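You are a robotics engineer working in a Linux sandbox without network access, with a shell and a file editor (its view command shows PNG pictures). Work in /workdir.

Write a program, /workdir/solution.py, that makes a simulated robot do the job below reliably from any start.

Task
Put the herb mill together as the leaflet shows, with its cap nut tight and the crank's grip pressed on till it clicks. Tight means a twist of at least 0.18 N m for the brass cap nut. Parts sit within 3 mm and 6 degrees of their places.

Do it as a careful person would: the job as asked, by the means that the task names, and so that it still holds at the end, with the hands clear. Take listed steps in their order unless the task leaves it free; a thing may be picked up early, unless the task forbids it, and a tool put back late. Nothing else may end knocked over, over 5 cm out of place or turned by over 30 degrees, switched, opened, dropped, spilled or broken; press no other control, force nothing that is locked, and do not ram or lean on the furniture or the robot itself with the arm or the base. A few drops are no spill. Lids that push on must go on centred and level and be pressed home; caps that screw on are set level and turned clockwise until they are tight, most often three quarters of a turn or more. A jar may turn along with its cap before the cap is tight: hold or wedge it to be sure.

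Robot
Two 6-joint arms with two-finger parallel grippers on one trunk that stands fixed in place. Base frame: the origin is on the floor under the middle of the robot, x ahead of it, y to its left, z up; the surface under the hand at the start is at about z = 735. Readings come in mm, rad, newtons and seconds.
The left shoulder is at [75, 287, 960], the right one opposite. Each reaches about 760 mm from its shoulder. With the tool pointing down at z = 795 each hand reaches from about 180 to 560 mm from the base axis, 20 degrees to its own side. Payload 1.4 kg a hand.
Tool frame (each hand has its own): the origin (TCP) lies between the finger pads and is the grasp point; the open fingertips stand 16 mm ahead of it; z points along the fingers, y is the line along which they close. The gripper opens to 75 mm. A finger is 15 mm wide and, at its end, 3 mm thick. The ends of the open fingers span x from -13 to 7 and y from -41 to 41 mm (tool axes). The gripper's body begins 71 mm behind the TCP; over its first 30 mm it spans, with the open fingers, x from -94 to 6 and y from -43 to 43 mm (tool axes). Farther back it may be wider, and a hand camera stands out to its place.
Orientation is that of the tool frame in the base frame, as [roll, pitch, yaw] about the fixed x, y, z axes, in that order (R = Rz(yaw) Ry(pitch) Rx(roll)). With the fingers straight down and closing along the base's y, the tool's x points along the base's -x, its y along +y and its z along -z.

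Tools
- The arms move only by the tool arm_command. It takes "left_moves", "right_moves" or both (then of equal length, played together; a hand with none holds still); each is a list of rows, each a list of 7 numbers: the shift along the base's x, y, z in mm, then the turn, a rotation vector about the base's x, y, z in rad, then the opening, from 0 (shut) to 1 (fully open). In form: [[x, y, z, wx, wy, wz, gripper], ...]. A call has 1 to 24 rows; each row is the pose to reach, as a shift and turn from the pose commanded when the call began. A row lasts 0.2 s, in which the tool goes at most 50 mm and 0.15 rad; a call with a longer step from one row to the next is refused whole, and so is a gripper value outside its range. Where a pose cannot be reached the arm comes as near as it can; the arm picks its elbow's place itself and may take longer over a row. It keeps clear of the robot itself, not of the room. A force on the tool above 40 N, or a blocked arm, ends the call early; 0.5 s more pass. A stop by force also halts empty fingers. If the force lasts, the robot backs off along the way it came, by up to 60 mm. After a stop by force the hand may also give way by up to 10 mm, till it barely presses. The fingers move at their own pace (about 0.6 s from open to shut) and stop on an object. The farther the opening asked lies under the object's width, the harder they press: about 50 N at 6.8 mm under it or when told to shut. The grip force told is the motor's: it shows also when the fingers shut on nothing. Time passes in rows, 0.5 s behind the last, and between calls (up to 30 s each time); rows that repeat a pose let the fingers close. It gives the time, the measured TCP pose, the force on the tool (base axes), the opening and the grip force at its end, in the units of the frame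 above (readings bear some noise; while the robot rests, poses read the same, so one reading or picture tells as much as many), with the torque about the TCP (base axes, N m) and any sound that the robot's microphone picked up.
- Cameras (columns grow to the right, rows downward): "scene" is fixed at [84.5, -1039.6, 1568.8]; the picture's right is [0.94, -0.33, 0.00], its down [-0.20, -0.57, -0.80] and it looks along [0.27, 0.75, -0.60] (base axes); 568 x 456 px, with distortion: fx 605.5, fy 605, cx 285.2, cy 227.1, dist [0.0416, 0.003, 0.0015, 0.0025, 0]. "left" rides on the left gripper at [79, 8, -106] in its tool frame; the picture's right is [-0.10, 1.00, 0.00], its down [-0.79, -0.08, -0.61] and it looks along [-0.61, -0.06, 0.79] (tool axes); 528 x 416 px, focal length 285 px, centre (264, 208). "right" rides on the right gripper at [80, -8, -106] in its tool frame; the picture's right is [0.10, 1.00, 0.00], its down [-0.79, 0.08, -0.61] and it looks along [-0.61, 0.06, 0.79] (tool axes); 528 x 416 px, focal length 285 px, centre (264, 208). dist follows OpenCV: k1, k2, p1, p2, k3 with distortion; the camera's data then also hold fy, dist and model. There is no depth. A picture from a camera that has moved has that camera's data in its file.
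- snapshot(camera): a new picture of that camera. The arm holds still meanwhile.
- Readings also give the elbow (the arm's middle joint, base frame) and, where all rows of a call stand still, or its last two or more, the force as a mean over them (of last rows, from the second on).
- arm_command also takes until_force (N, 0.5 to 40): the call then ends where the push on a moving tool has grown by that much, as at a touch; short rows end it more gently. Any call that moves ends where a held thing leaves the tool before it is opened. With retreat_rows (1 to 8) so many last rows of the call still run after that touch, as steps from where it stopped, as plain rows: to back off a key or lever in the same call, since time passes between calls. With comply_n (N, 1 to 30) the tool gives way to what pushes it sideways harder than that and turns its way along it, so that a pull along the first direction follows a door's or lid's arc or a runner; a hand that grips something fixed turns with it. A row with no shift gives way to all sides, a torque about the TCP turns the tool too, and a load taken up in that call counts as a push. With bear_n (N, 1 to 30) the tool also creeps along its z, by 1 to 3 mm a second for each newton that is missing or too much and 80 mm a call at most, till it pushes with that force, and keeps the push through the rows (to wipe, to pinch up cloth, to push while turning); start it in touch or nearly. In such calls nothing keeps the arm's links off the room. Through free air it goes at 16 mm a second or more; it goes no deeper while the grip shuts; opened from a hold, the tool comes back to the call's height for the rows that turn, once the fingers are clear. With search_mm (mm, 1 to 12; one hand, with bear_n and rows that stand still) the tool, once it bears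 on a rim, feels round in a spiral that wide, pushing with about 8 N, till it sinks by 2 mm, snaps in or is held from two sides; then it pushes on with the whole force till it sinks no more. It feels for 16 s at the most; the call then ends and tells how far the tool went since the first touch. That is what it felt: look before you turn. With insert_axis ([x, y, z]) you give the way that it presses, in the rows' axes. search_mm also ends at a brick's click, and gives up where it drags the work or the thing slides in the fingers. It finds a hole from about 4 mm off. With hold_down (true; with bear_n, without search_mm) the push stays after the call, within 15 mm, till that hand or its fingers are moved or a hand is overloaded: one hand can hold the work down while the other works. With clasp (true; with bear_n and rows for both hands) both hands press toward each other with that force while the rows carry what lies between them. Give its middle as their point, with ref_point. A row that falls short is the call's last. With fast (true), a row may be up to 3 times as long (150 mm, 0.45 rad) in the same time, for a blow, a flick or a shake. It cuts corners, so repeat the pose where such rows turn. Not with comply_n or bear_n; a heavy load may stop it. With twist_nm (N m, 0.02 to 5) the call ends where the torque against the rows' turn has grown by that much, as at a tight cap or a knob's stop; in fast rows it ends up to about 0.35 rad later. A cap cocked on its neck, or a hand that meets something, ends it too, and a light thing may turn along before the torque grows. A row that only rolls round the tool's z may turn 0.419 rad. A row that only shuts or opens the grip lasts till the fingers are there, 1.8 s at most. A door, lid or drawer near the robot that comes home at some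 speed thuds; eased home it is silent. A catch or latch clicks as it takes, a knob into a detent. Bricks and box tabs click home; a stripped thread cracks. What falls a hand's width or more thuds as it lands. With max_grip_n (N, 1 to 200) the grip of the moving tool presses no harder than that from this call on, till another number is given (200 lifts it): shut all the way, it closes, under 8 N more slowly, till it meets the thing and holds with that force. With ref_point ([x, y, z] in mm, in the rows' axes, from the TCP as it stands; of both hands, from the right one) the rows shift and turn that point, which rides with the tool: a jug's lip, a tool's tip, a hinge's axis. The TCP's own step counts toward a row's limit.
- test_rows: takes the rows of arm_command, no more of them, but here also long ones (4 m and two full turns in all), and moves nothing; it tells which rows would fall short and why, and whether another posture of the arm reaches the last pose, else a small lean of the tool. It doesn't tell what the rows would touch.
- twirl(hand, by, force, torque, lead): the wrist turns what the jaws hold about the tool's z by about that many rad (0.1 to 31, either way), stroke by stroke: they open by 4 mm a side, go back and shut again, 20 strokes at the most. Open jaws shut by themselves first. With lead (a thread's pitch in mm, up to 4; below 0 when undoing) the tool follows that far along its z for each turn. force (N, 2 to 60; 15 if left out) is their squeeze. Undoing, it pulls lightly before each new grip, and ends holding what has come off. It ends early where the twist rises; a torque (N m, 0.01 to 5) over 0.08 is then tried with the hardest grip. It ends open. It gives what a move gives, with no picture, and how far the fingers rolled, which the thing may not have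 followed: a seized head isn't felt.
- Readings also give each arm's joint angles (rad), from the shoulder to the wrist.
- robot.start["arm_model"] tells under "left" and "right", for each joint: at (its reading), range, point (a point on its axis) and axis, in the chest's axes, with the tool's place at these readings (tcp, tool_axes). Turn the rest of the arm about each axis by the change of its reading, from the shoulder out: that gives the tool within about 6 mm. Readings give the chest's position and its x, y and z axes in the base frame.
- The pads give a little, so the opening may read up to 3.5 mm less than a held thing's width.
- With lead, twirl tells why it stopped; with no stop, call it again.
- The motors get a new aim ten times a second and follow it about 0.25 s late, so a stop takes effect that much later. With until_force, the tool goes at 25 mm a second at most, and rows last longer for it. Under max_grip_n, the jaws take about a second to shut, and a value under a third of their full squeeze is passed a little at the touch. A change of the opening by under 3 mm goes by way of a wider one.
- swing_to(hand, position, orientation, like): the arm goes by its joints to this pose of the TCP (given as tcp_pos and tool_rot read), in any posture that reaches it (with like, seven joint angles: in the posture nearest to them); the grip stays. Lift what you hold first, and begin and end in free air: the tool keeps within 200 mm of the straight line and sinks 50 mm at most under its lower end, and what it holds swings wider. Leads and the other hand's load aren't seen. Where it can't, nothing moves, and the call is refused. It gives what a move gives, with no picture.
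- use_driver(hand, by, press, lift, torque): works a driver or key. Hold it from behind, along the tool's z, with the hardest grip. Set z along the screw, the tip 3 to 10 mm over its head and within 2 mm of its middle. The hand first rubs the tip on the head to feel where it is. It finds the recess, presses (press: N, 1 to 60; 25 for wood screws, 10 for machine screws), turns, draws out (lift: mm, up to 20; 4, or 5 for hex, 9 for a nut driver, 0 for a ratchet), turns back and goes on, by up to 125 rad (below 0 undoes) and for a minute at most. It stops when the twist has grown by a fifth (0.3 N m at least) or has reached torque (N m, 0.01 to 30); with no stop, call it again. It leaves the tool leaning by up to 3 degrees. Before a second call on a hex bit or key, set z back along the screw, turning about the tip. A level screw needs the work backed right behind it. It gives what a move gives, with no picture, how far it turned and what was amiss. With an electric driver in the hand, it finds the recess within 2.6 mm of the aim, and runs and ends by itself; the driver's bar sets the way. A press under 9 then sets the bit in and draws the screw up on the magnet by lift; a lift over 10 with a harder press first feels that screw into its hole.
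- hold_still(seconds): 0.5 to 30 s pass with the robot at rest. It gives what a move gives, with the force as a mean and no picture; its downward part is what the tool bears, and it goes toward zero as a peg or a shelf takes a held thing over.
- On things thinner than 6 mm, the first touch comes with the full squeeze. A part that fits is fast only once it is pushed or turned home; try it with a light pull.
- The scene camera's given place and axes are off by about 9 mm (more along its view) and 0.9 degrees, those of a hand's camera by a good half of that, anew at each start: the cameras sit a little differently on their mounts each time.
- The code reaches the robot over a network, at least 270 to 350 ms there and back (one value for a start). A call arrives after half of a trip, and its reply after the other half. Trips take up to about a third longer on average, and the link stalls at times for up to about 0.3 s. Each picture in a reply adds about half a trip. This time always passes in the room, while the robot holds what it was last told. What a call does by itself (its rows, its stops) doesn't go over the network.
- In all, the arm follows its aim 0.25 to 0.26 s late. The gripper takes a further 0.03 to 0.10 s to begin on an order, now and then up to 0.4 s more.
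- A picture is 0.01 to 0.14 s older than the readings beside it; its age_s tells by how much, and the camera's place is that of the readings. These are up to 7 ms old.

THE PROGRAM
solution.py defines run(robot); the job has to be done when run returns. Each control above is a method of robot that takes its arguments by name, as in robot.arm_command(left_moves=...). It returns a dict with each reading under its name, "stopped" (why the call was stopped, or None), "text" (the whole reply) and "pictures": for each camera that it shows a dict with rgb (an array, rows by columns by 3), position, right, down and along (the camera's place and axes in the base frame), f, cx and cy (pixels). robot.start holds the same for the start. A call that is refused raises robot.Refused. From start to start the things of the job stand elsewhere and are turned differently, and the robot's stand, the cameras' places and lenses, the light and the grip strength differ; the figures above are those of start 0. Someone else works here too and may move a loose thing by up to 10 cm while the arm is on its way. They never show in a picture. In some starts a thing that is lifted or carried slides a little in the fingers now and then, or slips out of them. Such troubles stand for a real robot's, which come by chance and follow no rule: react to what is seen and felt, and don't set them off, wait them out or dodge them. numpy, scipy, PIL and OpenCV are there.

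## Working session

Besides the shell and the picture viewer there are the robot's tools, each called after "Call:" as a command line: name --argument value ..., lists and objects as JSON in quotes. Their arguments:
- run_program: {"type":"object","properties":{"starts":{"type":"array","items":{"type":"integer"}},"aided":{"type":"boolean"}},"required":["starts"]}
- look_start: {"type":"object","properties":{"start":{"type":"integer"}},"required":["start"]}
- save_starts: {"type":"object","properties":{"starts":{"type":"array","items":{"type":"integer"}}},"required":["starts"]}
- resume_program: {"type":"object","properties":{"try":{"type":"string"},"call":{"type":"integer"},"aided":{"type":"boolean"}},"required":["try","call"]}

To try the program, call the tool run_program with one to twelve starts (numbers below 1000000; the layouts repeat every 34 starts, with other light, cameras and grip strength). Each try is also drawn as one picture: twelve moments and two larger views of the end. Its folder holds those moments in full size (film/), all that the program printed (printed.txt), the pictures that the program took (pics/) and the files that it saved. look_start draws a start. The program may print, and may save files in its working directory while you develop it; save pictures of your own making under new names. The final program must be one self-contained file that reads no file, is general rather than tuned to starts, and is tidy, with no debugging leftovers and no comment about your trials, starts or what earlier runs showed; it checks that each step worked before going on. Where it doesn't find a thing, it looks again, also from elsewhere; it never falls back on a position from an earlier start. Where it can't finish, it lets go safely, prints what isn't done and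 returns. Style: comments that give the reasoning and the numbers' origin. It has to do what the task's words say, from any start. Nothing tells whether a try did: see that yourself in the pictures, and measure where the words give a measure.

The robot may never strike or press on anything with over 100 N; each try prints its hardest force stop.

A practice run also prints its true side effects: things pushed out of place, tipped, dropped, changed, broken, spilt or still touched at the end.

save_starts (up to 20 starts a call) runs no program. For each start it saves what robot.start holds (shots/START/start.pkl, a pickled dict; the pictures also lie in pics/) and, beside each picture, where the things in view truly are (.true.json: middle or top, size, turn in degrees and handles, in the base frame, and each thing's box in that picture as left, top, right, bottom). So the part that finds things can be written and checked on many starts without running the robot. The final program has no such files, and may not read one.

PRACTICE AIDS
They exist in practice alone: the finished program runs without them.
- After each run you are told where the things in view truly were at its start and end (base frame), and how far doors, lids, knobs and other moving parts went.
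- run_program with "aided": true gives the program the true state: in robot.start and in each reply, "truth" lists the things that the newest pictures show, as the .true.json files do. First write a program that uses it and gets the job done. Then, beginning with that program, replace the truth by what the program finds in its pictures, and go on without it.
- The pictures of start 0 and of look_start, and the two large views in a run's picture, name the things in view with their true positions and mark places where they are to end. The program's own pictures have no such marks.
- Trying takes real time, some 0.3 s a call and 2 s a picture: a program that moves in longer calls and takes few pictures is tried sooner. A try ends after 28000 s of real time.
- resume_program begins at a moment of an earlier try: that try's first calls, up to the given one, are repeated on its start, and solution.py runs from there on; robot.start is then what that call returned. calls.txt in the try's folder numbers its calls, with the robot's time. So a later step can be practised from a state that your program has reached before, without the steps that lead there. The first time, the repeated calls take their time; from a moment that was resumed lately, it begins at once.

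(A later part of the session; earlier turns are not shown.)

```bash
cd /workdir; ls; wc -l src/*.py *.py | tail -50; cat src/a_geom.py src/b_shape.py
```

```text
aims.py
cal.pkl
cal2.pkl
cal3.pkl
dev_head.py
dfit.py
dl.py
dv.py
e1.py
e10.py
e10f.py
e2.py
e3.py
e4.py
e5.py
e6.py
e7.py
e8.py
e9.py
e_head.py
e_setup.py
ed.py
f1.py
f2.py
kin.py
last.sh
lib0.py
m2.py
m3.py
m4.py
m5.py
m_mill.py
mk.py
mos.py
pics
q1.py
q2.py
q3.py
q4.py
q5.py
refit.py
runs
sh.py
shots
solution.py
src
start0
t1.py
t2.py
t3.py
t4.py
tab.py
v
z1.py
z2.py
   133 src/g_room.py
   108 src/h_plan.py
   121 src/i_hands.py
   149 src/j_stack.py
    20 aims.py
    45 dev_head.py
    91 dfit.py
    55 dl.py
    27 dv.py
    34 e1.py
    18 e10.py
    46 e10f.py
    28 e2.py
   109 e3.py
    48 e4.py
    23 e5.py
    25 e6.py
    16 e7.py
    52 e8.py
    22 e9.py
    10 e_head.py
    30 e_setup.py
     6 ed.py
    14 f1.py
    50 f2.py
    49 kin.py
    68 lib0.py
    14 m2.py
    32 m3.py
    16 m4.py
    90 m5.py
    31 m_mill.py
    11 mk.py
    14 mos.py
    10 q1.py
    14 q2.py
    13 q3.py
    12 q4.py
    22 q5.py
    33 refit.py
     8 sh.py
  1437 solution.py
    19 t1.py
    18 t2.py
    26 t3.py
    24 t4.py
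    12 tab.py
    13 z1.py
    34 z2.py
  4157 total
import itertools
from functools import cache, cached_property
from types import SimpleNamespace

import cv2
import numpy as np
from scipy.spatial import ConvexHull
from scipy.spatial.transform import Rotation

# ---------------------------------------------------------------------------
# Poses: 4x4 matrices in mm, singly or in stacks. Angles are in degrees, except for
# joint angles and rotation vectors.
# ---------------------------------------------------------------------------

UP = np.array([0.0, 0.0, 1.0])


def rodrigues(vector):
    return Rotation.from_rotvec(np.array(vector, float)).as_matrix()


def rotvec(matrix):
    return Rotation.from_matrix(matrix).as_rotvec()


def pose(place=(0, 0, 0), turn=np.eye(3)):
    out = np.zeros(np.broadcast_shapes(np.shape(place)[:-1], np.shape(turn)[:-2]) + (4, 4))
    out[..., :3, :3], out[..., :3, 3], out[..., 3, 3] = turn, place, 1
    return out


def turned(axis, angle):
    """A turn about the x, y or z axis (0, 1, 2) as a pose."""
    angle = np.radians(angle)
    out = pose(np.zeros(np.shape(angle) + (3,)))
    i, j = (axis + 1) % 3, (axis + 2) % 3
    out[..., i, i] = out[..., j, j] = np.cos(angle)
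    out[..., j, i], out[..., i, j] = np.sin(angle), -np.sin(angle)
    return out


def at(x=0.0, y=0.0, z=0.0, yaw=0.0):
    return pose(np.stack(np.broadcast_arrays(x, y, z), -1)) @ turned(2, yaw)


def inv(T):
    back = np.swapaxes(T[..., :3, :3], -1, -2)
    return pose(-(back @ T[..., :3, 3:])[..., 0], back)


def apply(T, points):
    """Points (n x 3, or one) carried by a pose, or n points by each pose of a stack."""
    moved = np.asarray(points, float) @ np.swapaxes(T[..., :3, :3], -1, -2)
    return moved + (T[..., None, :3, 3] if np.ndim(points) > 1 else T[..., :3, 3])


def shifted(T, by):
    return pose(T[..., :3, 3] + by, T[..., :3, :3])


def nudged(T, step):
    """T shifted by step[:3] and turned about its own origin by step[3:] (outer axes)."""
    return pose(T[..., :3, 3] + step[..., :3], rodrigues(step[..., 3:]) @ T[..., :3, :3])


def gap(to, start):
    """The step that nudges `start` onto `to`."""
    turn = to[..., :3, :3] @ np.swapaxes(start[..., :3, :3], -1, -2)
    return np.concatenate([to[..., :3, 3] - start[..., :3, 3], rotvec(turn)], -1)


def norm(vector):
    return np.linalg.norm(vector, axis=-1)


def unit(vector):
    return np.asarray(vector, float) / np.maximum(norm(vector), 1e-9)[..., None]


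def span(first, last, step):
    return np.linspace(first, last, int(np.ceil(norm(np.subtract(last, first).reshape(-1)) / step)) + 1)


def wrap(angle, period=360.0):
    return (angle + period / 2) % period - period / 2


def heading(vector):
    return np.degrees(np.arctan2(vector[..., 1], vector[..., 0]))


def yaw_of(T):
    return np.degrees(np.arctan2(T[..., 1, 0] - T[..., 0, 1], T[..., 0, 0] + T[..., 1, 1]))


def tilt_of(T):
    return np.degrees(np.arccos(np.clip(T[..., 2, 2], -1, 1)))


def swing_between(a, b):
    """The least rotation that takes direction a to direction b."""
    axis = np.cross(a, b)
    return rodrigues(unit(axis) * np.arctan2(norm(axis), np.dot(a, b)))


# ---------------------------------------------------------------------------
# Shapes: the edges that a camera can see of a thing, and its solids, which hide edges
# and stand in the hand's way.
# ---------------------------------------------------------------------------

class Shape:
    def __init__(self, spacing=1.5):
        self.spacing = spacing
        self.points = np.zeros((0, 3))
        self.tangents = np.zeros((0, 3))
        self.curved = []                    # turned surfaces: their outline depends on the view
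        self.solids = []                    # each gives the signed distance of points
        self.cloud = np.zeros((0, 3))       # points that span the solids

    def _edge(self, points, tangents):
        self.points = np.vstack([self.points, points])
        self.tangents = np.vstack([self.tangents, tangents])
        return self

    def _along(self, length):
        count = max(2, int(length / self.spacing + 0.37))
        return (np.arange(count)[:, None] + 0.5) / count

    def lines(self, *corners):
        for a, b in zip(np.array(corners, float), np.array(corners[1:], float)):
            share = self._along(norm(b - a))
            self._edge(a + share * (b - a), np.tile(unit(b - a), (len(share), 1)))
        return self

    def loop(self, corners, z):
        return self.lines(*[(x, y, z) for x, y in [*corners, corners[0]]])

    def circle(self, radius, z, frame=np.eye(4), arc=(0, 360)):
        first, last = np.radians(arc)
        angle = first + (last - first) * self._along(radius * (last - first))[:, 0]
        cos, sin, zero = np.cos(angle), np.sin(angle), 0 * angle
        return self._edge(apply(frame, np.c_[radius * cos, radius * sin, z + zero]),
                          np.c_[-sin, cos, zero] @ frame[:3, :3].T)

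    def convex(self, corners):
        planes = np.unique(ConvexHull(corners).equations.round(5), axis=0)
        self.solids.append(lambda X: (planes[:, :3] @ X.T + planes[:, 3:]).max(0))
        self.cloud = np.vstack([self.cloud, corners])
        return self

    def prism(self, corners, low, high, edges=True):
        if edges:
            self.loop(corners, low).loop(corners, high)
            for x, y in corners if len(corners) == 4 else ():
                self.lines((x, y, low), (x, y, high))
        return self.convex([(x, y, z) for x, y in corners for z in (low, high)])

    def box(self, x0, x1, y0, y1, low, high, edges=True):
        return self.prism(rectangle(x0, x1, y0, y1), low, high, edges)

    def lathe(self, profile, circles=(), outlines=(), frame=np.eye(4)):
        """A turned solid. profile: the (radius, z) corners of its section; circles: those
        corners that show as an edge; outlines: those sides (from corner i to the next)
        whose outline shows."""
        profile = np.array(profile, float)
        for i in circles:
            self.circle(*profile[i], frame)
        for i in outlines:
            a, b = profile[i], profile[i + 1]
            self.curved.append((frame, a + self._along(norm(b - a)) * (b - a), unit(b - a)[::-1] * [1, -1]))
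        # The section's distance field, as a raster of 0.2 mm.
        low, high = np.array([-20, profile[:, 1].min() - 20]), profile.max(0) + 20
        section = np.zeros(np.round((high - low) * 5 + 1).astype(int)[::-1], np.uint8)
        across = np.where(profile[:, :1] == 0, profile - [20, 0], profile)
        cv2.fillPoly(section, [np.round((across - low) * 5).astype(np.int32)], 1)
        field = (cv2.distanceTransform(1 - section, cv2.DIST_L2, 5) - cv2.distanceTransform(section, cv2.DIST_L2, 5)) / 5
        back = inv(frame)

        def distance(X):
            X = apply(back, X)
            spot = np.c_[np.hypot(X[:, 0], X[:, 1]), X[:, 2]]
            inside = np.clip(spot, low, high)
            col, row = ((inside - low) * 5 + 0.4).astype(int).T
            return field[row, col] + np.abs(spot - inside).max(1) + 0.2
        self.solids.append(distance)
        rings = [apply(turned(2, np.arange(0, 360, 22.5)), (r, 0, z)) for r, z in profile]
        self.cloud = np.unique(np.vstack([self.cloud, apply(frame, np.vstack(rings))]).round(2), axis=0)
        return self

    def contour(self, eye):
        """The edge points that this shape shows to an eye, and at each the normal of the plane
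        through the eye that touches the edge."""
        points, normals = [self.points], [np.cross(self.tangents, self.points - eye)]
        for frame, samples, (n_r, n_z) in self.curved:
            local = apply(inv(frame), eye)
            cos = (n_r * samples[:, 0] + n_z * (samples[:, 1] - local[2])) / (n_r * np.hypot(*local[:2]) + 1e-9)
            r, z, cos = np.c_[samples, cos][np.abs(cos) < 0.97].T
            for side in (-1, 1):
                angle = np.arctan2(local[1], local[0]) + side * np.arccos(cos)
                c, s = np.cos(angle), np.sin(angle)
                points.append(apply(frame, np.c_[r * c, r * s, z]))
                normals.append(np.c_[n_r * c, n_r * s, n_z + 0 * c] @ frame[:3, :3].T)
        points, normals = np.vstack(points), np.vstack(normals)
        shown = ~self.hides(points, eye)
        return points[shown], normals[shown]

    def distance(self, points):
        return np.min([solid(points) for solid in self.solids], 0)

    def hides(self, points, eye, margin=-0.35):
        """Which of the points this shape hides from the eye: rays are probed every 1.5 mm."""
        hidden = np.zeros(len(points), bool)
        box = np.array([self.cloud.min(0) - 2, self.cloud.max(0) + 2])
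        rays = unit(eye - points)
        ends = (box[:, None] - points) / np.where(np.abs(rays) < 1e-6, 1e-6, rays)
        near, far = np.maximum(ends.min(0).max(1), 0), np.minimum(ends.max(0).min(1), norm(eye - points))
        steps = np.arange(0.7, min(200, (far - near).max(initial=0)), 1.5)
        ray, step = np.nonzero(near[:, None] + steps < far[:, None])
        if len(ray):
            hidden[ray[self.distance(points[ray] + rays[ray] * (near[ray] + steps[step])[:, None]) < margin]] = True
        return hidden


def rectangle(x0, x1, y0, y1):
    return [(x0, y0), (x1, y0), (x1, y1), (x0, y1)]


def finger_pieces(opening):
    """The fingers as convex pieces in the tool frame: plates with a straight edge at +x and
    a slanting one at -x that thicken outward (measured in the hand cameras)."""
    sections = [(16.3, -8.5, 5.1, 0.0, 2.8), (-11.0, -30.5, 5.4, 1.0, 7.4), (-44.6, -62.0, 5.6, 2.0, 21.4),
                (-58.0, -94.0, 6.0, 2.0, 22.0)]
    return [np.array([(x, side * (y + opening / 2), z) for z, x0, x1, *ys in pair for x in (x0, x1) for y in ys])
            for side in (-1, 1) for pair in zip(sections, sections[1:])]


def hand_pieces(opening):
    return finger_pieces(opening) + [np.array(list(itertools.product((-94, 6), (-50, 50), (-100, -58))), float)]


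def finger_edges(opening):
    """The open fingers' outline as the hand's own camera sees it."""
    shape = Shape(2.0).convex(np.eye(4, 3))
    for side in (-1, 1):
        outline = np.array([(-45, 1.8, -28.3), (-8.5, 0, 15.3), (5.1, 0, 16.4), (5.1, 2.8, 16.4),
                            (5.4, 7.4, -10.9), (5.6, 21.4, -44.6)])
        shape.lines(*(outline + [0, opening / 2, 0]) * [1, side, 1])
    return shape
```

```bash
cd /workdir; cat src/c_arm.py
```

```text
# ---------------------------------------------------------------------------
# The arms. Lengths and ranges are those of the arm model, with both arms' angles
# counted the same way round and the fifth from its middle.
# ---------------------------------------------------------------------------

BASES = {"left": np.array([60.0, 300.0, 0.0]), "right": np.array([60.0, -300.0, 0.0])}
SHOULDER, UPPER_ARM, FOREARM, WRIST = (20.0, 960.0), 264.0, (-60.0, 245.0), 74.0
WRIST_TO_TCP = np.array([44.0, 0.0, 166.25])
JOINT_LOW = np.array([-2.58, -1.536, 0.035, -1.536, -1.536, -2.059])
JOINT_HIGH = np.array([2.58, 2.059, 3.054, 1.536, 1.536, 2.059])
DRAG = np.array([7, 16, 10, 8, 7, 8]) / 1000    # rad by which friction makes a joint trail its aim
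PLAY = 0.0027      # rad to either side, in the first joint, which gravity doesn't hold against its gear
USUAL_ERRORS = np.radians([0, 0, -0.4, 0.4, 0, 0, 0, 0.45, 0.6, 2.0, 0, 0])      # see true_joints


def links(base, joints):
    """The frames at the shoulder, the elbow, the forearm's end, the wrist and the TCP."""
    a = np.moveaxis(np.degrees(joints), -1, 0)
    shoulder = pose(base) @ turned(2, a[0]) @ at(SHOULDER[0], 0, SHOULDER[1]) @ turned(1, a[1])
    elbow = shoulder @ at(z=UPPER_ARM) @ turned(1, a[2])
    forearm = elbow @ at(FOREARM[0], 0, FOREARM[1]) @ turned(1, a[3])
    wrist = forearm @ at(z=WRIST) @ turned(0, a[4]) @ turned(2, a[5])
    return shoulder, elbow, forearm, wrist, wrist @ pose(WRIST_TO_TCP)


def forward(base, joints):
    return links(base, joints)[-1]


def inverse(base, T):
    """The joint angles for a tool pose, with the elbow up; NaN where it is out of reach."""
    wrist = apply(T, -WRIST_TO_TCP) - base
    swivel = np.arctan2(wrist[..., 1], wrist[..., 0])
    M = turned(2, -np.degrees(swivel)) @ T
    pitch = np.arctan2(M[..., 0, 2], M[..., 2, 2])
    out = norm(wrist[..., :2]) - SHOULDER[0] - WRIST * np.sin(pitch)
    up = wrist[..., 2] - SHOULDER[1] - WRIST * np.cos(pitch)
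    length = np.hypot(*FOREARM)
    cos = (out ** 2 + up ** 2 - UPPER_ARM ** 2 - length ** 2) / (2 * UPPER_ARM * length)
    bend = np.arccos(np.where(np.abs(cos) <= 1, cos, np.nan))
    shoulder = np.arctan2(out, up) - np.arctan2(length * np.sin(bend), UPPER_ARM + length * np.cos(bend))
    elbow = bend - np.arctan2(*FOREARM)
    return np.stack([swivel, shoulder, elbow, wrap(pitch - shoulder - elbow, 2 * np.pi),
                     np.arcsin(np.clip(-M[..., 1, 2], -1, 1)), np.arctan2(M[..., 1, 0], M[..., 1, 1])], -1)


def levers(motor):
    """How far the hand stands out from each joint that bears its weight, per 400 mm."""
    upper, fore, hand = np.moveaxis(np.cumsum(motor[..., 1:4], -1), -1, 0)
    third = (WRIST + 50 * np.cos(motor[..., 4])) * np.sin(hand)
    second = third + FOREARM[0] * np.cos(fore) + FOREARM[1] * np.sin(fore)
    return np.stack([0 * hand, second + UPPER_ARM * np.sin(upper), second, third, 0 * hand, 0 * hand], -1) / 400


def true_joints(motor, errors):
    """errors: each joint's offset from its motor's reading, then its sag under load."""
    return motor + errors[..., :6] + errors[..., 6:12] * levers(motor)


class Trouble(Exception):
    """A step did not work out."""


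class Arm:
    """One arm. It is steered in true poses and joint angles; `errors` and `mount`, which the
    cameras measure, link these to what the motors read."""

    def __init__(self, robot, hand):
        self.robot, self.hand, self.base = robot, hand, BASES[hand]
        self.errors = USUAL_ERRORS
        self.drag = np.array([-DRAG, DRAG])     # per joint, when it runs backward and forward
        self.doubt = np.tile([[1.0, 0.5], [0.5, 1.0]], (6, 1, 1)) * 0.008 ** 2      # the drag's covariance
        self.grip, self.held, self.hold = 1.0, None, None       # hold: the held part's pose in the tool frame
        self.adrift = True      # rows count from the last command; is that unknown?
        self.swivel = 0.0       # the first joint's angle behind its play
        self.read(robot.start)
        self.aim = self.motor.copy()
        picture = robot.start["pictures"][hand]
        axes = np.c_[picture["right"], picture["down"], picture["along"]]
        camera = pose(picture["position"], Rotation.from_matrix(axes).as_matrix())
        self.mount = self.mount_seen = inv(self.reading) @ camera

    def read(self, reply):
        self.reply = reply
        turn = Rotation.from_euler("xyz", reply[self.hand + "_tool_rot"]).as_matrix()
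        self.reading = pose(reply[self.hand + "_tcp_pos"], turn)
        self.motor = inverse(self.base, self.reading)
        self.motor[0] = self.swivel = np.clip(self.swivel, self.motor[0] - PLAY, self.motor[0] + PLAY)
        self.opening = reply[self.hand + "_opening"]
        self.force = np.array(reply[self.hand + "_force"])
        return reply

    @property
    def joints(self):
        return true_joints(self.motor, self.errors)

    @property
    def tool(self):
        return forward(self.base, self.joints)

    def motor_for(self, joints):
        motor = joints
        for _ in range(3):
            motor = motor + joints - true_joints(motor, self.errors)
        return motor

    def slack(self, joints):
        """How far, in rad, the nearest joint is from its end, or the elbow from straight."""
        motor = self.motor_for(joints)
        low = np.maximum(JOINT_LOW, [-9, -9, 0.55, -9, -1.3, -9])
        high = np.minimum(JOINT_HIGH, [9, 9, 9, 9, 1.3, 9])
        return np.nan_to_num(np.minimum(motor - low, high - motor).min(-1), nan=-1)

    def send(self, aims, **options):
        """Plays motor aims, one a row. A call that is stopped ends the play."""
        for first in range(0, len(aims), 20):
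            part = np.clip(aims[first:first + 20], JOINT_LOW, JOINT_HIGH)
            rows = gap(forward(self.base, part), forward(self.base, self.aim))
            rows = np.c_[rows, np.full(len(rows), self.grip)].tolist()
            self.read(self.robot.arm_command(**{self.hand + "_moves": rows}, **options))
            self.aim = part[-1]
            if self.reply["stopped"] or any("out of reach" in key for key in self.reply):
                self.aim, self.adrift = self.motor.copy(), True
                return False
        return True

    def follow(self, path, pace=30.0, free=True, **options):
        """Runs through true joint angles at up to `pace` mm a row, easing in and out. The aim
        leads each moving joint by its drag; a joint with nothing to do is left to its friction."""
        knots = np.vstack([self.motor, self.motor_for(np.atleast_2d(path))])
        idle = np.abs(knots - self.motor).max(0) < 0.002
        knots[:, idle] = self.motor[idle]
        fine = np.vstack([np.linspace(a, b, 8, endpoint=False) for a, b in zip(knots, knots[1:])] + [knots[-1]])
        tools = forward(self.base, fine)
        steps = gap(tools[1:], tools[:-1])
        length = np.r_[0, np.cumsum(np.maximum(norm(steps[:, :3]), 330 * norm(steps[:, 3:])) + 1e-6)]
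        count = int(length[-1] / pace) + 4
        speeds = np.minimum(np.minimum(np.arange(1, count + 1) / 2, np.arange(count, 0, -1) ** 2 / 12), 1)
        marks = np.cumsum(speeds) / speeds.sum() * length[-1]
        motors = np.stack([np.interp(marks, length, column) for column in fine.T], -1)
        aims, lead, pivot, way = [], self.aim - self.motor, self.motor.copy(), np.zeros(6)
        rest = (lead + self.drag.mean(0)) / 2
        for motor in motors:
            moving = np.abs(motor - pivot) > 0.001
            way = np.where(moving, np.sign(motor - pivot), way)
            pivot = np.where(moving, motor, pivot)
            wanted = np.where(way == 0, rest, self.drag[(way > 0) * 1, np.arange(6)])
            lead = lead + np.clip(wanted - lead, -0.015, 0.015)
            aims.append(motor + lead)
        aims.append(motors[-1] + wanted)
        start = self.motor
        if way[0]:
            self.swivel = motors[:, 0].min() if way[0] > 0 else motors[:, 0].max()
        done = self.send(np.array(aims), **options)
        # The drag changes with the posture, mostly alike for both ways (a Kalman filter).
        self.doubt += np.array([[1, 0.85], [0.85, 1]]) * (0.001 ** 2 + (0.012 * np.ptp(knots[:, 1:4], axis=0).max()) ** 2)
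        for joint in np.nonzero((way != 0) & (np.abs(self.motor - start) > 0.0005))[0] if done and free else ():
            doubt, side = self.doubt[joint], int(way[joint] > 0)
            gain = doubt[side] / (doubt[side, side] + (0.0015 if pace < 5 else 0.003) ** 2)
            self.drag[:, joint] += gain * np.clip(motors[-1] - self.motor, -0.03, 0.03)[joint]
            doubt -= np.outer(gain, doubt[side])
        return done

    def line(self, target, pace=15.0, **options):
        """Takes the tool straight to a pose."""
        tool = self.tool
        path = inverse(self.base, nudged(tool, np.linspace(0, 1, 7)[1:, None] * gap(target, tool)))
        if np.isnan(path).any():
            raise Trouble("a pose is out of reach")
        return self.follow(path, pace, **options)

    # Small moves of all joints together stray by millimetres, as each sticks and slips. For fine
    # work the two wrist joints aim, and then the shoulder alone lowers the hand, on a known arc.

    def steered(self, point, target, free=(1, 3, 4)):
        """The joint angles at which a point in the tool frame is at a target, and how many mm
        a radian of each joint moves that point."""
        joints = self.joints
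        for _ in range(4):
            here = apply(forward(self.base, joints), point)
            slopes = (apply(forward(self.base, joints + 1e-5 * np.eye(6)), point) - here) / 1e-5
            joints[list(free)] += np.linalg.solve(slopes[list(free), -len(free):].T, (target - here)[-len(free):])
        return joints, norm(slopes)

    def take_aim(self, point, target, within=0.3):
        """Sets the wrist so that the shoulder's arc leads a point to its target. Friction repeats
        itself when a joint comes from the same side, so each try takes a run-up."""
        for tries in range(9):
            joints, rates = self.steered(point, target)
            change = (joints - self.joints) * [0, 0, 0, 1, 1, 0]
            change[np.abs(change) * rates < within * (1 + tries / 8)] = 0
            if not change.any():
                return
            goal = self.joints + change
            self.follow([goal - np.where((change == 0) | (change > 0.008), change, 0.008), goal], 1.5)

    def dip(self, point, height, pace=1.5, **options):
        """Lowers or raises a point to a height by the shoulder alone."""
        return self.follow(self.steered(point, height * UP, (1,))[0], pace, **options)

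    def poise(self, target, point, rise):
        """Goes to where the shoulder's arc toward a tool pose begins, `rise` above it."""
        joints = inverse(self.base, target)
        reach = norm((apply(target, point) - self.base)[:2]) - SHOULDER[0]
        self.line(forward(self.base, joints - [0, rise / reach, 0, 0, 0, 0]), 5)

    def touch_down(self, target, point, within=0.9):
        """Ends the arc at a tool pose in free air; if the shoulder stops short or long, once more."""
        goal = apply(target, point)
        for _ in range(4):
            self.take_aim(point, goal, within / 2)
            self.dip(point, goal[2])
            if norm(apply(self.tool, point) - goal) < 1.5 * within:
                break
            within *= 1.2
            self.dip(point, goal[2] + 7)

    def set_grip(self, opening, **options):
        self.grip = float(np.clip(opening / 75, 0, 1))
        return self.send(np.array([self.aim] * 2), **options)

    def resync(self):
        """Rows count from the last command, which is unknown at first and after a stop.
        A swing to where the tool is makes it known."""
        T = self.reading
        self.aim, self.adrift = inverse(self.base, T), False
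        self.read(self.robot.swing_to(hand=self.hand, position=T[:3, 3].tolist(),
                                      orientation=Rotation.from_matrix(T[:3, :3]).as_euler("xyz").tolist(),
                                      like=list(self.reply[self.hand + "_joint angles"])))


def tool_at(place, yaw=0.0, pitch=0.0, roll=0.0):
    """A tool pose: fingers down, the camera looking along `yaw`, then leaning by `pitch` so
    that the fingers point that way too, and by `roll` to the side."""
    return pose(place) @ turned(2, yaw) @ turned(0, roll) @ turned(1, 180 - np.asarray(pitch))
```

```bash
cd /workdir; cat src/d_parts.py
```

```text
# ---------------------------------------------------------------------------
# The things of the job. Sizes were measured in the hand cameras. Each frame has z = 0 at
# the thing's underside, as it sits in the mill.
# ---------------------------------------------------------------------------

TABLE, BOARD_TOP = 735.0, 744.0
# The board (its long side along y), its peg and its two rails: x and y from and to, and height.
BOARD_BLOCKS = [(-150, 150, -400, 400, 9), (-35, -19, 305, 321, 21), (-90, -54, -249, -237, 21), (-90, -54, -307, -295, 21)]
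PIN = 70.0      # from the crank's hole to its pin
PADS = np.array([0.0, 0.0, 9.0])        # the middle of the finger pads, in the tool frame


def mill_shape():
    """The opening for the catch box faces -y; the collar's notches lie on the x axis."""
    shape = Shape(2.0).box(-69.4, 69.4, -69.4, 69.4, 3, 8.6).box(-68, 68, -68, 68, 0, 10.2, False)
    shape.box(-49.6, 49.6, 40, 50, 10, 50, False).lines((-49.6, 50, 10.2), (49.6, 50, 10.2))
    shape.box(-54, 54, -50, 54, 50, 57.6)
    shape.lathe([(28.3, 57.6), (34.85, 57.6), (34.85, 73.6), (28.3, 73.6)], [1], [1])
    shape.lathe([(0, 57.6), (4.1, 57.6), (4.1, 80.6), (2.9, 83.6), (0, 83.6)], [3], [1, 2])
    for s in (-1, 1):
        shape.box(s * 28.8, s * 49.6, -49.5, 50, 10, 50, False)
        shape.lines((s * 28.8, -49.5, 50), (s * 28.8, -49.5, 10.2), (s * 49.6, -49.5, 10.2), (s * 49.6, 50, 10.2),
                    (s * 49.6, 50, 50)).lines((s * 49.6, -49.5, 10.2), (s * 49.6, -49.5, 50))
        shape.circle(28.3, 73.6, arc=(s * 90 - 77.5, s * 90 + 77.5)).circle(34.85, 73.6, arc=(s * 90 - 80, s * 90 + 80))
        for y in (-6.1, 6.1):
            shape.lines((s * 27.6, y, 73.6), (s * 34.3, y, 73.6))
    return shape


def ring_shape():
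    shape = Shape(1).lathe([(22.35, 0), (27.8, 0), (27.8, 28.1), (26.3, 30.4), (22.35, 30.4)], [1, 3, 4], [1, 2])
    return shape.box(26.8, 34.3, -3.45, 3.45, 7.2, 13.1).box(-34.3, -26.8, -3.45, 3.45, 7.2, 13.1)


def cone_shape():
    profile = [(0, 0), (17.3, 0), (8, 20.7), (6, 20.7), (6, 90), (2.85, 90), (2.85, 97), (2.85, 109), (1.8, 111), (0, 111)]
    return Shape(1).lathe(profile, [1, 2, 4, 8], [1, 3, 6]).box(-4, 4, -4, 4, 90, 97, False)


def crank_shape():
    """The square hole is at the origin, the pin on the x axis."""
    half = [(-12, -9.5), (-9.5, -11.9), (12, -11.9), (PIN, -8.4), (PIN + 5, -7), (PIN + 8.4, -2.6)]
    shape = Shape(1).prism(half + [(x, -y) for x, y in half[::-1]], 0, 7).loop(rectangle(-4.3, 4.3, -4.3, 4.3), 7)
    return shape.lathe([(0, 7), (4, 7), (4, 23.4), (2.3, 25.4), (0, 25.4)], [1, 3], [1, 2], at(PIN))


def box_shape():
    """The front plate's back is at y = 0, the knob toward -y."""
    shape = Shape().box(-33.7, 33.7, -6.1, 0, 0.6, 38.8).box(-27.4, 27.4, 0, 82.2, 0, 3, False)
    for wall in ((-27.4, -23.9, 0, 82.2), (23.9, 27.4, 0, 82.2), (-27.4, 27.4, 78.7, 82.2), (-27.4, 27.4, 0, 3.5)):
        shape.box(*wall, 0, 36.1, False)
    for z in (0, 36.1):
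        shape.lines((-27.4, 0, z), (-27.4, 82.2, z), (27.4, 82.2, z), (27.4, 0, z))
    for x in (-27.4, 27.4):
        shape.lines((x, 82.2, 0), (x, 82.2, 36.1))
    shape.loop(rectangle(-23.9, 23.9, 3.5, 78.7), 36.1).loop(rectangle(-23.9, 23.9, 3.5, 78.7), 3)
    return shape.lathe([(0, 0), (4.7, 0), (4.7, 8), (8, 11), (8, 19), (0, 19)], [4], [1, 2, 3], at(0, -6.1, 20) @ turned(0, 90))


def board_shape():
    shape = Shape(6.0)
    for block in BOARD_BLOCKS:
        shape.box(*block[:4], 0, block[4], block is BOARD_BLOCKS[0])
    return shape


def grips(tips, width, leans, yaws=(0,), x=0.0, y=0.0):
    """Ways to hold a part: the tool's pose in the part's frame, the width between the fingers
    and the lean. The pads, 9 mm ahead of the TCP, meet over (x, y); the fingertips end at `tips`."""
    found = []
    for yaw, lean in itertools.product(yaws, leans):
        sin, cos = np.sin(np.radians(lean)), np.cos(np.radians(lean))
        height = tips + 7.3 * cos + max(5.1 * sin, -8.5 * sin)
        found.append(SimpleNamespace(tool=tool_at((x, y, height), yaw, lean) @ pose(-PADS), width=width, lean=lean))
    return found


class Part:
    def __init__(self, name, shape, spin=360, ways=(), seat=0.0):
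        """spin: the turn about z after which it is the same to the hand; seat: its height in the mill."""
        self.name, self.shape, self.grips, self.seat = name, shape, ways, seat
        self.spins = turned(2, np.arange(0, 360, spin))
        self.middle = (shape.cloud.min(0) + shape.cloud.max(0)) / 2
        self.radius = norm(shape.cloud - self.middle).max()

    @cached_property
    def balance(self):
        """The centre of its weight."""
        grid = np.stack(np.meshgrid(*np.linspace(self.shape.cloud.min(0), self.shape.cloud.max(0), 30).T), -1).reshape(-1, 3)
        return grid[self.shape.distance(grid) < 0].mean(0)

    @cached_property
    def skin(self):
        """Points about 3 mm apart all over its convex hull."""
        points = [row for a, b, c in self.shape.cloud[ConvexHull(self.shape.cloud).simplices]
                  for left, right in span([a, a], [b, c], 4) for row in span(left, right, 3)]
        return np.array(points)[np.unique(np.round(np.array(points) / 2), axis=0, return_index=True)[1]]


ROUND, LEANS = 15, range(-30, 51, 10)
SQUARE = Part("square on the shaft", Shape(0.5).box(-4, 4, -4, 4, 90, 97))
BOARD = Part("work board", board_shape())
MILL = Part("mill body", mill_shape(), 360, grips(69, 8.2, LEANS, range(0, 360, 15)))
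SCREEN = Part("brass screen", Shape(1).lathe(
    [(4.55, 0), (27.2, 0), (27.2, 2.7), (24.1, 2.7), (24.1, 1), (8.8, 1), (8.8, 14), (4.55, 14)], [1, 2, 3, 6, 7], [5]),
    ROUND, grips(4.5, 17.6, LEANS), 57.8)
RING = Part("ring burr", ring_shape(), 180, grips(16.5, 55.6, LEANS, range(0, 180, 15)), 60.8)
CONE = Part("cone burr", cone_shape(), ROUND, grips(34, 12, range(-120, 121, 10)), 71.6)
HOPPER = Part("red hopper", Shape().lathe(
    [(28.6, 0), (31.6, 0), (31.6, 14.2), (46.8, 37.7), (46.8, 51.2), (44.35, 51.2), (44.35, 40), (22.15, 14.2),
     (28.6, 14.2)], [1, 4, 5, 7], [1, 2, 3]), ROUND, grips(41, 2.5, LEANS, (-90, 90), x=45.6), 78.2)
LID = Part("hopper lid", Shape().lathe(
    [(6.3, 0), (41.7, 0), (41.7, 5), (47.4, 6), (47.4, 8.4), (12.65, 12.6), (12.65, 25), (6.3, 25)], [4, 5, 6, 7], [5]),
    ROUND, grips(15, 25.3, LEANS), 122.5)
SPACER = Part("white spacer", Shape(1).lathe([(6.55, 0), (11, 0), (11, 14), (6.55, 14)], [1, 2, 3], [1]),
              ROUND, grips(3.5, 22, LEANS), 147.6)
CRANK = Part("crank", crank_shape(), 360, grips(1, 24, LEANS, (0, 180), x=2), 161.6)
NUT = Part("brass cap nut", Shape(1).lathe(
    [(0, 0), (8.9, 0), (8.9, 3.6), (13.2, 3.6), (13.2, 13.5), (12.6, 14), (9, 16.9), (4.5, 18.8), (0, 19.6)], [1, 3, 5], [3, 5, 6]),
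    ROUND, grips(3.5, 26.4, LEANS), 168.6)
GRIP = Part("crank grip", Shape(1).lathe(
    [(0, 0), (8.1, 0), (13.3, 13), (13.8, 24.5), (11.7, 31.3), (5.7, 35.2), (0, 35.2)], [1, 4], [1, 2, 3, 4]),
    ROUND, grips(13, 27, LEANS), 168.6)
BOX = Part("catch box", box_shape(), 360, grips(16, 54.8, LEANS, (-90, 90), y=25) + grips(29.5, 9.6, LEANS, (0, 180), y=-1.3), 10.2)
PARTS = [SCREEN, RING, CONE, HOPPER, LID, SPACER, CRANK, NUT, GRIP, BOX]
```

```bash
cd /workdir; cat src/e_view.py src/f_calib.py
```

```text
# ---------------------------------------------------------------------------
# Seeing: a shape's edges are laid over a picture and its pose is moved till they fit.
# ---------------------------------------------------------------------------

def spread(sideways, height, tilt, spin):
    """How well a pose is known, as the inverse variances of a nudge: mm, mm, degrees, degrees."""
    return np.diag(np.r_[sideways, sideways, height, np.radians([tilt, tilt, spin])] ** -2.0)


class View:
    """A hand camera's picture, with the arm's readings at that time."""

    def __init__(self, arm, picture):
        self.arm, self.motor = arm, arm.motor
        self.rgb = np.asarray(picture["rgb"])
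        self.focal, self.centre = picture["f"], np.array([picture["cx"], picture["cy"]])
        # The square root evens out the contrast between light and shade.
        self.image = cv2.GaussianBlur(np.sqrt(self.rgb.astype(np.float32)) * 16, (0, 0), 0.6)
        self.pieces = hand_pieces(arm.opening)
        self.blockers = []      # (shape, pose) of other things that may hide an edge
        self.update()

    def update(self):
        """Places the camera as the arm's calibration now has it."""
        self.tool = forward(self.arm.base, true_joints(self.motor, self.arm.errors))
        self.camera = self.tool @ self.arm.mount

    @property
    def eye(self):
        return self.camera[:3, 3]

    def project(self, points):
        local = apply(inv(self.camera), points)
        return self.centre + self.focal * local[..., :2] / np.maximum(local[..., 2:], 1)

    def ray(self, pixel):
        return unit(np.r_[(pixel - self.centre) / self.focal, 1]) @ self.camera[:3, :3].T

    @cached_property
    def hulls(self):
        return [ConvexHull(piece).equations for piece in self.pieces]

    def add_hand(self, arm):
        """The other hand hides things too."""
        self.hulls = self.hulls + [ConvexHull(apply(inv(self.tool) @ arm.tool, piece)).equations for piece in hand_pieces(arm.opening)]

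    def shows(self, points):
        """Which points lie in the picture and aren't behind the hand or another thing."""
        pixels = self.project(points)
        shown = ((pixels > 4) & (pixels < np.array(self.rgb.shape[1::-1]) - 4)).all(-1)
        ends, eye = apply(inv(self.tool), points), self.arm.mount[:3, 3]
        for planes in self.hulls:
            start, rate = planes[:, :3] @ eye + planes[:, 3] - 0.8, (ends - eye) @ planes[:, :3].T
            crossing = -start / np.where(np.abs(rate) < 1e-9, 1e-9, rate)
            enter, leave = np.where(rate < 0, crossing, 0).max(1), np.where(rate >= 0, crossing, 1).min(1)
            shown &= enter >= np.minimum(leave, 1)
        for shape, T in self.blockers:
            shown[shown] = ~shape.hides(apply(inv(T), points[shown]), apply(inv(T), self.eye))
        return shown

    def outline(self, shape, T):
        """A shape's visible edge points (in its own frame) and their planes' normals."""
        points, normals = shape.contour(apply(inv(T), self.eye))
        shown = self.shows(apply(T, points))
        return points[shown], normals[shown]

    def across(self, T, normals):
        return unit((normals @ T[:3, :3].T @ self.camera[:3, :3])[:, :2])

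    def edges(self, pixels, across, reach):
        """Per point, how far along `across` the likeliest edge lies, and how clear it is (0 to 1)."""
        steps = np.arange(-reach - 1, reach + 1.01, 0.5)
        lines = pixels[:, None] + steps[:, None] * across[:, None] - 0.5
        strip = 0
        for aside in (-1, 0, 1):
            spots = (lines + aside * (across[:, ::-1] * [1, -1])[:, None]).astype(np.float32)
            strip = strip + cv2.remap(self.image, spots, None, cv2.INTER_CUBIC, borderMode=cv2.BORDER_REPLICATE) / 3
        slope = norm(strip[:, 2:] - strip[:, :-2])
        before, here, after = slope[:, :-2], slope[:, 1:-1], slope[:, 2:]
        peak = (here >= before) & (here > after)
        offset = np.where(peak, steps[2:-2] + 0.25 * (before - after) / np.minimum(before - 2 * here + after, -1e-6), 0)
        clear = peak * here / (here + 8)
        best = np.arange(len(pixels)), (clear * np.exp(-0.5 * (offset / (0.6 * reach)) ** 2)).argmax(1)
        return offset[best], clear[best]

    @cached_property
    def edge_maps(self):
        """For 12 directions, how clearly an edge runs across that direction at each pixel."""
        gx, gy = cv2.Scharr(self.image, -1, 1, 0) / 32, cv2.Scharr(self.image, -1, 0, 1) / 32
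        xx, xy, yy = (gx * gx).sum(2), (gx * gy).sum(2), (gy * gy).sum(2)
        slopes = [np.sqrt(np.maximum(xx * c * c + 2 * xy * c * s + yy * s * s, 0))
                  for c, s in [(float(np.cos(a)), float(np.sin(a))) for a in np.arange(12) * np.pi / 12]]
        maps = []
        for k in range(12):
            excess = np.maximum(slopes[k] - slopes[k - 6], 0)
            maps.append(np.pad(cv2.GaussianBlur(excess / (excess + 5) * 255, (0, 0), 1.0).astype(np.uint8), 64))
        return np.array(maps)

    def slide(self, shape, T, reach):
        """Slides a shape's outline by up to `reach` pixels to where most edges lie under it.
        Gives the match (0 to 1) and the pose shifted across the line of sight."""
        points, normals = self.outline(shape, T)
        if len(points) < 12:
            return 0.0, T
        pick = np.linspace(0, len(points) - 1, min(len(points), 160)).astype(int)
        pixels = self.project(apply(T, points[pick]))
        ways = np.round(heading(self.across(T, normals[pick])) / 15).astype(int) % 12
        total = np.zeros((2 * reach + 1,) * 2, np.float32)
        for (col, row), way in zip(pixels.astype(int) + 64 - reach, ways):
            total += self.edge_maps[way, row:row + 2 * reach + 1, col:col + 2 * reach + 1]
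        row, col = np.unravel_index(total.argmax(), total.shape)
        middle = apply(T, points.mean(0))
        ray = self.ray(self.project(middle) + [col - reach, row - reach])
        return total.max() / 255 / len(pick), shifted(T, self.eye + ray * norm(middle - self.eye) - middle)

    def fit(self, shape, T, known, reaches=(4, 3, 2, 1.5, 1.5), expected=None):
        """Moves a pose till the shape's edges lie on those of the picture; `known` holds it near
        the expected pose. Gives the pose, the share of the outline that fits, and what this
        picture alone says about a nudge from it (normal equations `weight`, `pull`)."""
        expected = T if expected is None else expected
        fit = SimpleNamespace(pose=T, share=0.0, length=0.0, weight=np.zeros((6, 6)), pull=np.zeros(6), view=self)
        stretch = 0.0
        for count, reach in enumerate(reaches):
            if count % 2 == 0:
                points, normals = self.outline(shape, fit.pose)
            if len(points) < 10:
                break
            placed, across = apply(fit.pose, points), self.across(fit.pose, normals)
            spokes = placed - placed.mean(0)
            placed = placed + stretch * spokes
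            offset, clear = self.edges(self.project(placed), across, reach)
            local = apply(inv(self.camera), placed)
            scale = self.focal / local[:, 2:]
            slope = np.c_[across, -(across * local[:, :2]).sum(1) / local[:, 2]] * scale @ self.camera[:3, :3].T
            rows = np.c_[slope, np.cross(placed - fit.pose[:3, 3], slope), (slope * spokes).sum(1)]
            # Neighbouring points err alike: 8 pixels of outline count as one reading, good to 0.3 pixels.
            span = shape.spacing * scale[:, 0]
            weights = clear / (1 + (offset / (0.3 * reach)) ** 2) * span / 8 / 0.3 ** 2
            weight, pull = (rows.T * weights) @ rows, (rows.T * weights) @ offset
            # Blur and glare make an outline up to 0.3 pixels too wide or narrow, so its size is
            # left a little free; otherwise it would be taken for a change in distance.
            stiffness = (0.002 + 0.25 / np.mean(norm(spokes) * scale[:, 0])) ** -2
            own, shared, rest = weight[6, 6] + stiffness, weight[6, :6], pull[6] - stiffness * stretch
            fit.weight, pull = weight[:6, :6] - np.outer(shared, shared) / own, pull[:6] - shared * rest / own
            step = np.linalg.solve(fit.weight + known, pull + known @ gap(expected, fit.pose))
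            growth = (rest - shared @ step) / own
            fit.pose, fit.pull, stretch = nudged(fit.pose, step), pull - fit.weight @ step, stretch + growth
            fit.length = span.sum()
            fit.share = np.mean(np.minimum(clear / 0.4, 1) * (np.abs(offset - rows @ np.r_[step, growth]) < 0.7))
        return fit


# ---------------------------------------------------------------------------
# Calibration. The readings are off by a few degrees and the cameras sit loosely. Both errors
# stay the same within a start, so they follow from seeing the same things from several poses.
# ---------------------------------------------------------------------------

ERROR_SIZES = np.radians([1.0, 1.3, 1.4, 2.2, 1.4, 1.8, 0.001, 0.3, 0.4, 0.8, 0.001, 0.001])     # offsets, sags


class Thing:
    """A part at one place, with the pictures that show it there."""

    def __init__(self, part, T, known=spread(200, 8, 10, 60)):
        self.part, self.pose, self.sightings = part, T, []
        self.guess, self.known = T, known       # unless told otherwise: on the table, the board or its edge

    @property
    def middle(self):
        return apply(self.pose, self.part.middle)

    def saw(self, fit):
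        """Keeps a fit, in the camera's axes. The arm model leaves the camera's place open by
        0.6 mm and 0.15 degrees, which is added to the fit's own doubt."""
        back = inv(fit.view.camera)
        axes = np.kron(np.eye(2), back[:3, :3])
        local = back @ fit.pose
        doubt = axes @ np.linalg.inv(fit.weight + spread(100, 100, 60, 60)) @ axes.T
        lever = np.eye(6)
        lever[:3, 3:] = np.cross(local[:3, 3], np.eye(3))
        shake = lever @ np.linalg.inv(spread(0.6, 0.6, 0.15, 0.15)) @ lever.T
        self.sightings.append(SimpleNamespace(
            arm=fit.view.arm, motor=fit.view.motor, local=local, lean=doubt @ axes @ fit.pull,
            scale=np.linalg.cholesky(np.linalg.inv(doubt + shake)).T))


def find_mount(view):
    """Places the camera on its hand by the open fingers' outline. It may sit 15 mm from where
    it is said to be, but is turned by only half a degree."""
    arm, shape = view.arm, finger_edges(view.arm.opening)
    view.hulls = []
    sight = unit(view.tool[:3, 3] - view.eye)
    tries = sorted((view.slide(shape, shifted(view.tool, sight * far), 40) for far in np.arange(-16, 16.1, 1.5)),
                   key=lambda found: -found[0])
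    fit = max((view.fit(shape, T, spread(8, 8, 0.3, 0.3), (4, 3, 3, 2, 2, 1.5, 1.5)) for _, T in tries[:3]),
              key=lambda fit: fit.share)
    del view.hulls
    if fit.share > 0.6:
        arm.mount = arm.mount_seen = inv(fit.pose) @ view.camera
        view.update()
    return fit.share > 0.6


def adjust(arms, things, rounds=3):
    """Finds the joint errors, camera mounts and poses of things that agree best with all
    sightings (Gauss-Newton; a sighting that disagrees with the rest counts less)."""
    things = [thing for thing in things if thing.sightings]
    seen = [(k, s) for k, thing in enumerate(things) for s in thing.sightings]
    which, side = np.array([k for k, _ in seen]), np.array([arms.index(s.arm) for _, s in seen])
    motor, local, lean, scale = (np.array([getattr(s, key) for _, s in seen]) for key in ("motor", "local", "lean", "scale"))
    bases, rows = np.array([arm.base for arm in arms])[side], np.arange(len(seen))

    def misfit(step):
        """The sightings' residuals if all arms (18 numbers) and all things (6) take this step."""
        errors = np.array([arm.errors for arm in arms])[side] + step[:12]
        mounts = np.array([pose(step[12:15], rodrigues(step[15:18])) @ arm.mount for arm in arms])[side]
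        poses = nudged(np.array([thing.pose for thing in things]), step[18:])[which]
        cameras = forward(bases, true_joints(motor, errors)) @ mounts
        return (scale @ (gap(inv(cameras) @ poses, local) - lean)[..., None])[..., 0]

    for _ in range(rounds):
        residual = misfit(np.zeros(24))
        slopes = np.stack([(misfit(1e-5 * step) - residual) / 1e-5 for step in np.eye(24)], -1)
        J = np.zeros((len(seen), 6, 36 + 6 * len(things)))
        for k in range(24):
            J[rows, :, 18 * side + k if k < 18 else 18 + 6 * which + k] = slopes[..., k]
        trust = 1 / np.sqrt(1 + (residual ** 2).sum(1) / max(20, 3 * np.median((residual ** 2).sum(1))))
        J, residual = (J * trust[:, None, None]).reshape(6 * len(seen), -1), (residual * trust[:, None]).ravel()
        # The fingers fix the mount about the TCP.
        known = [np.r_[ERROR_SIZES ** -2.0, spread(0.5, 0.5, 0.4, 0.4).diagonal()] for arm in arms]
        known += [thing.known.diagonal() for thing in things]
        back = [np.r_[USUAL_ERRORS - arm.errors, gap(arm.mount_seen @ inv(arm.mount), np.eye(4))] for arm in arms]
        back += [gap(thing.guess, thing.pose) for thing in things]
        known, back = np.concatenate(known), np.concatenate(back)
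        step = np.linalg.solve(J.T @ J + np.diag(known), known * back - J.T @ residual)
        for arm, own in zip(arms, step[:36].reshape(2, 18)):
            arm.errors = arm.errors + own[:12]
            arm.mount = pose(own[12:15], rodrigues(own[15:])) @ arm.mount
        for thing, own in zip(things, step[36:].reshape(-1, 6)):
            thing.pose = nudged(thing.pose, own)
    return norm(misfit(np.zeros(24)))
```

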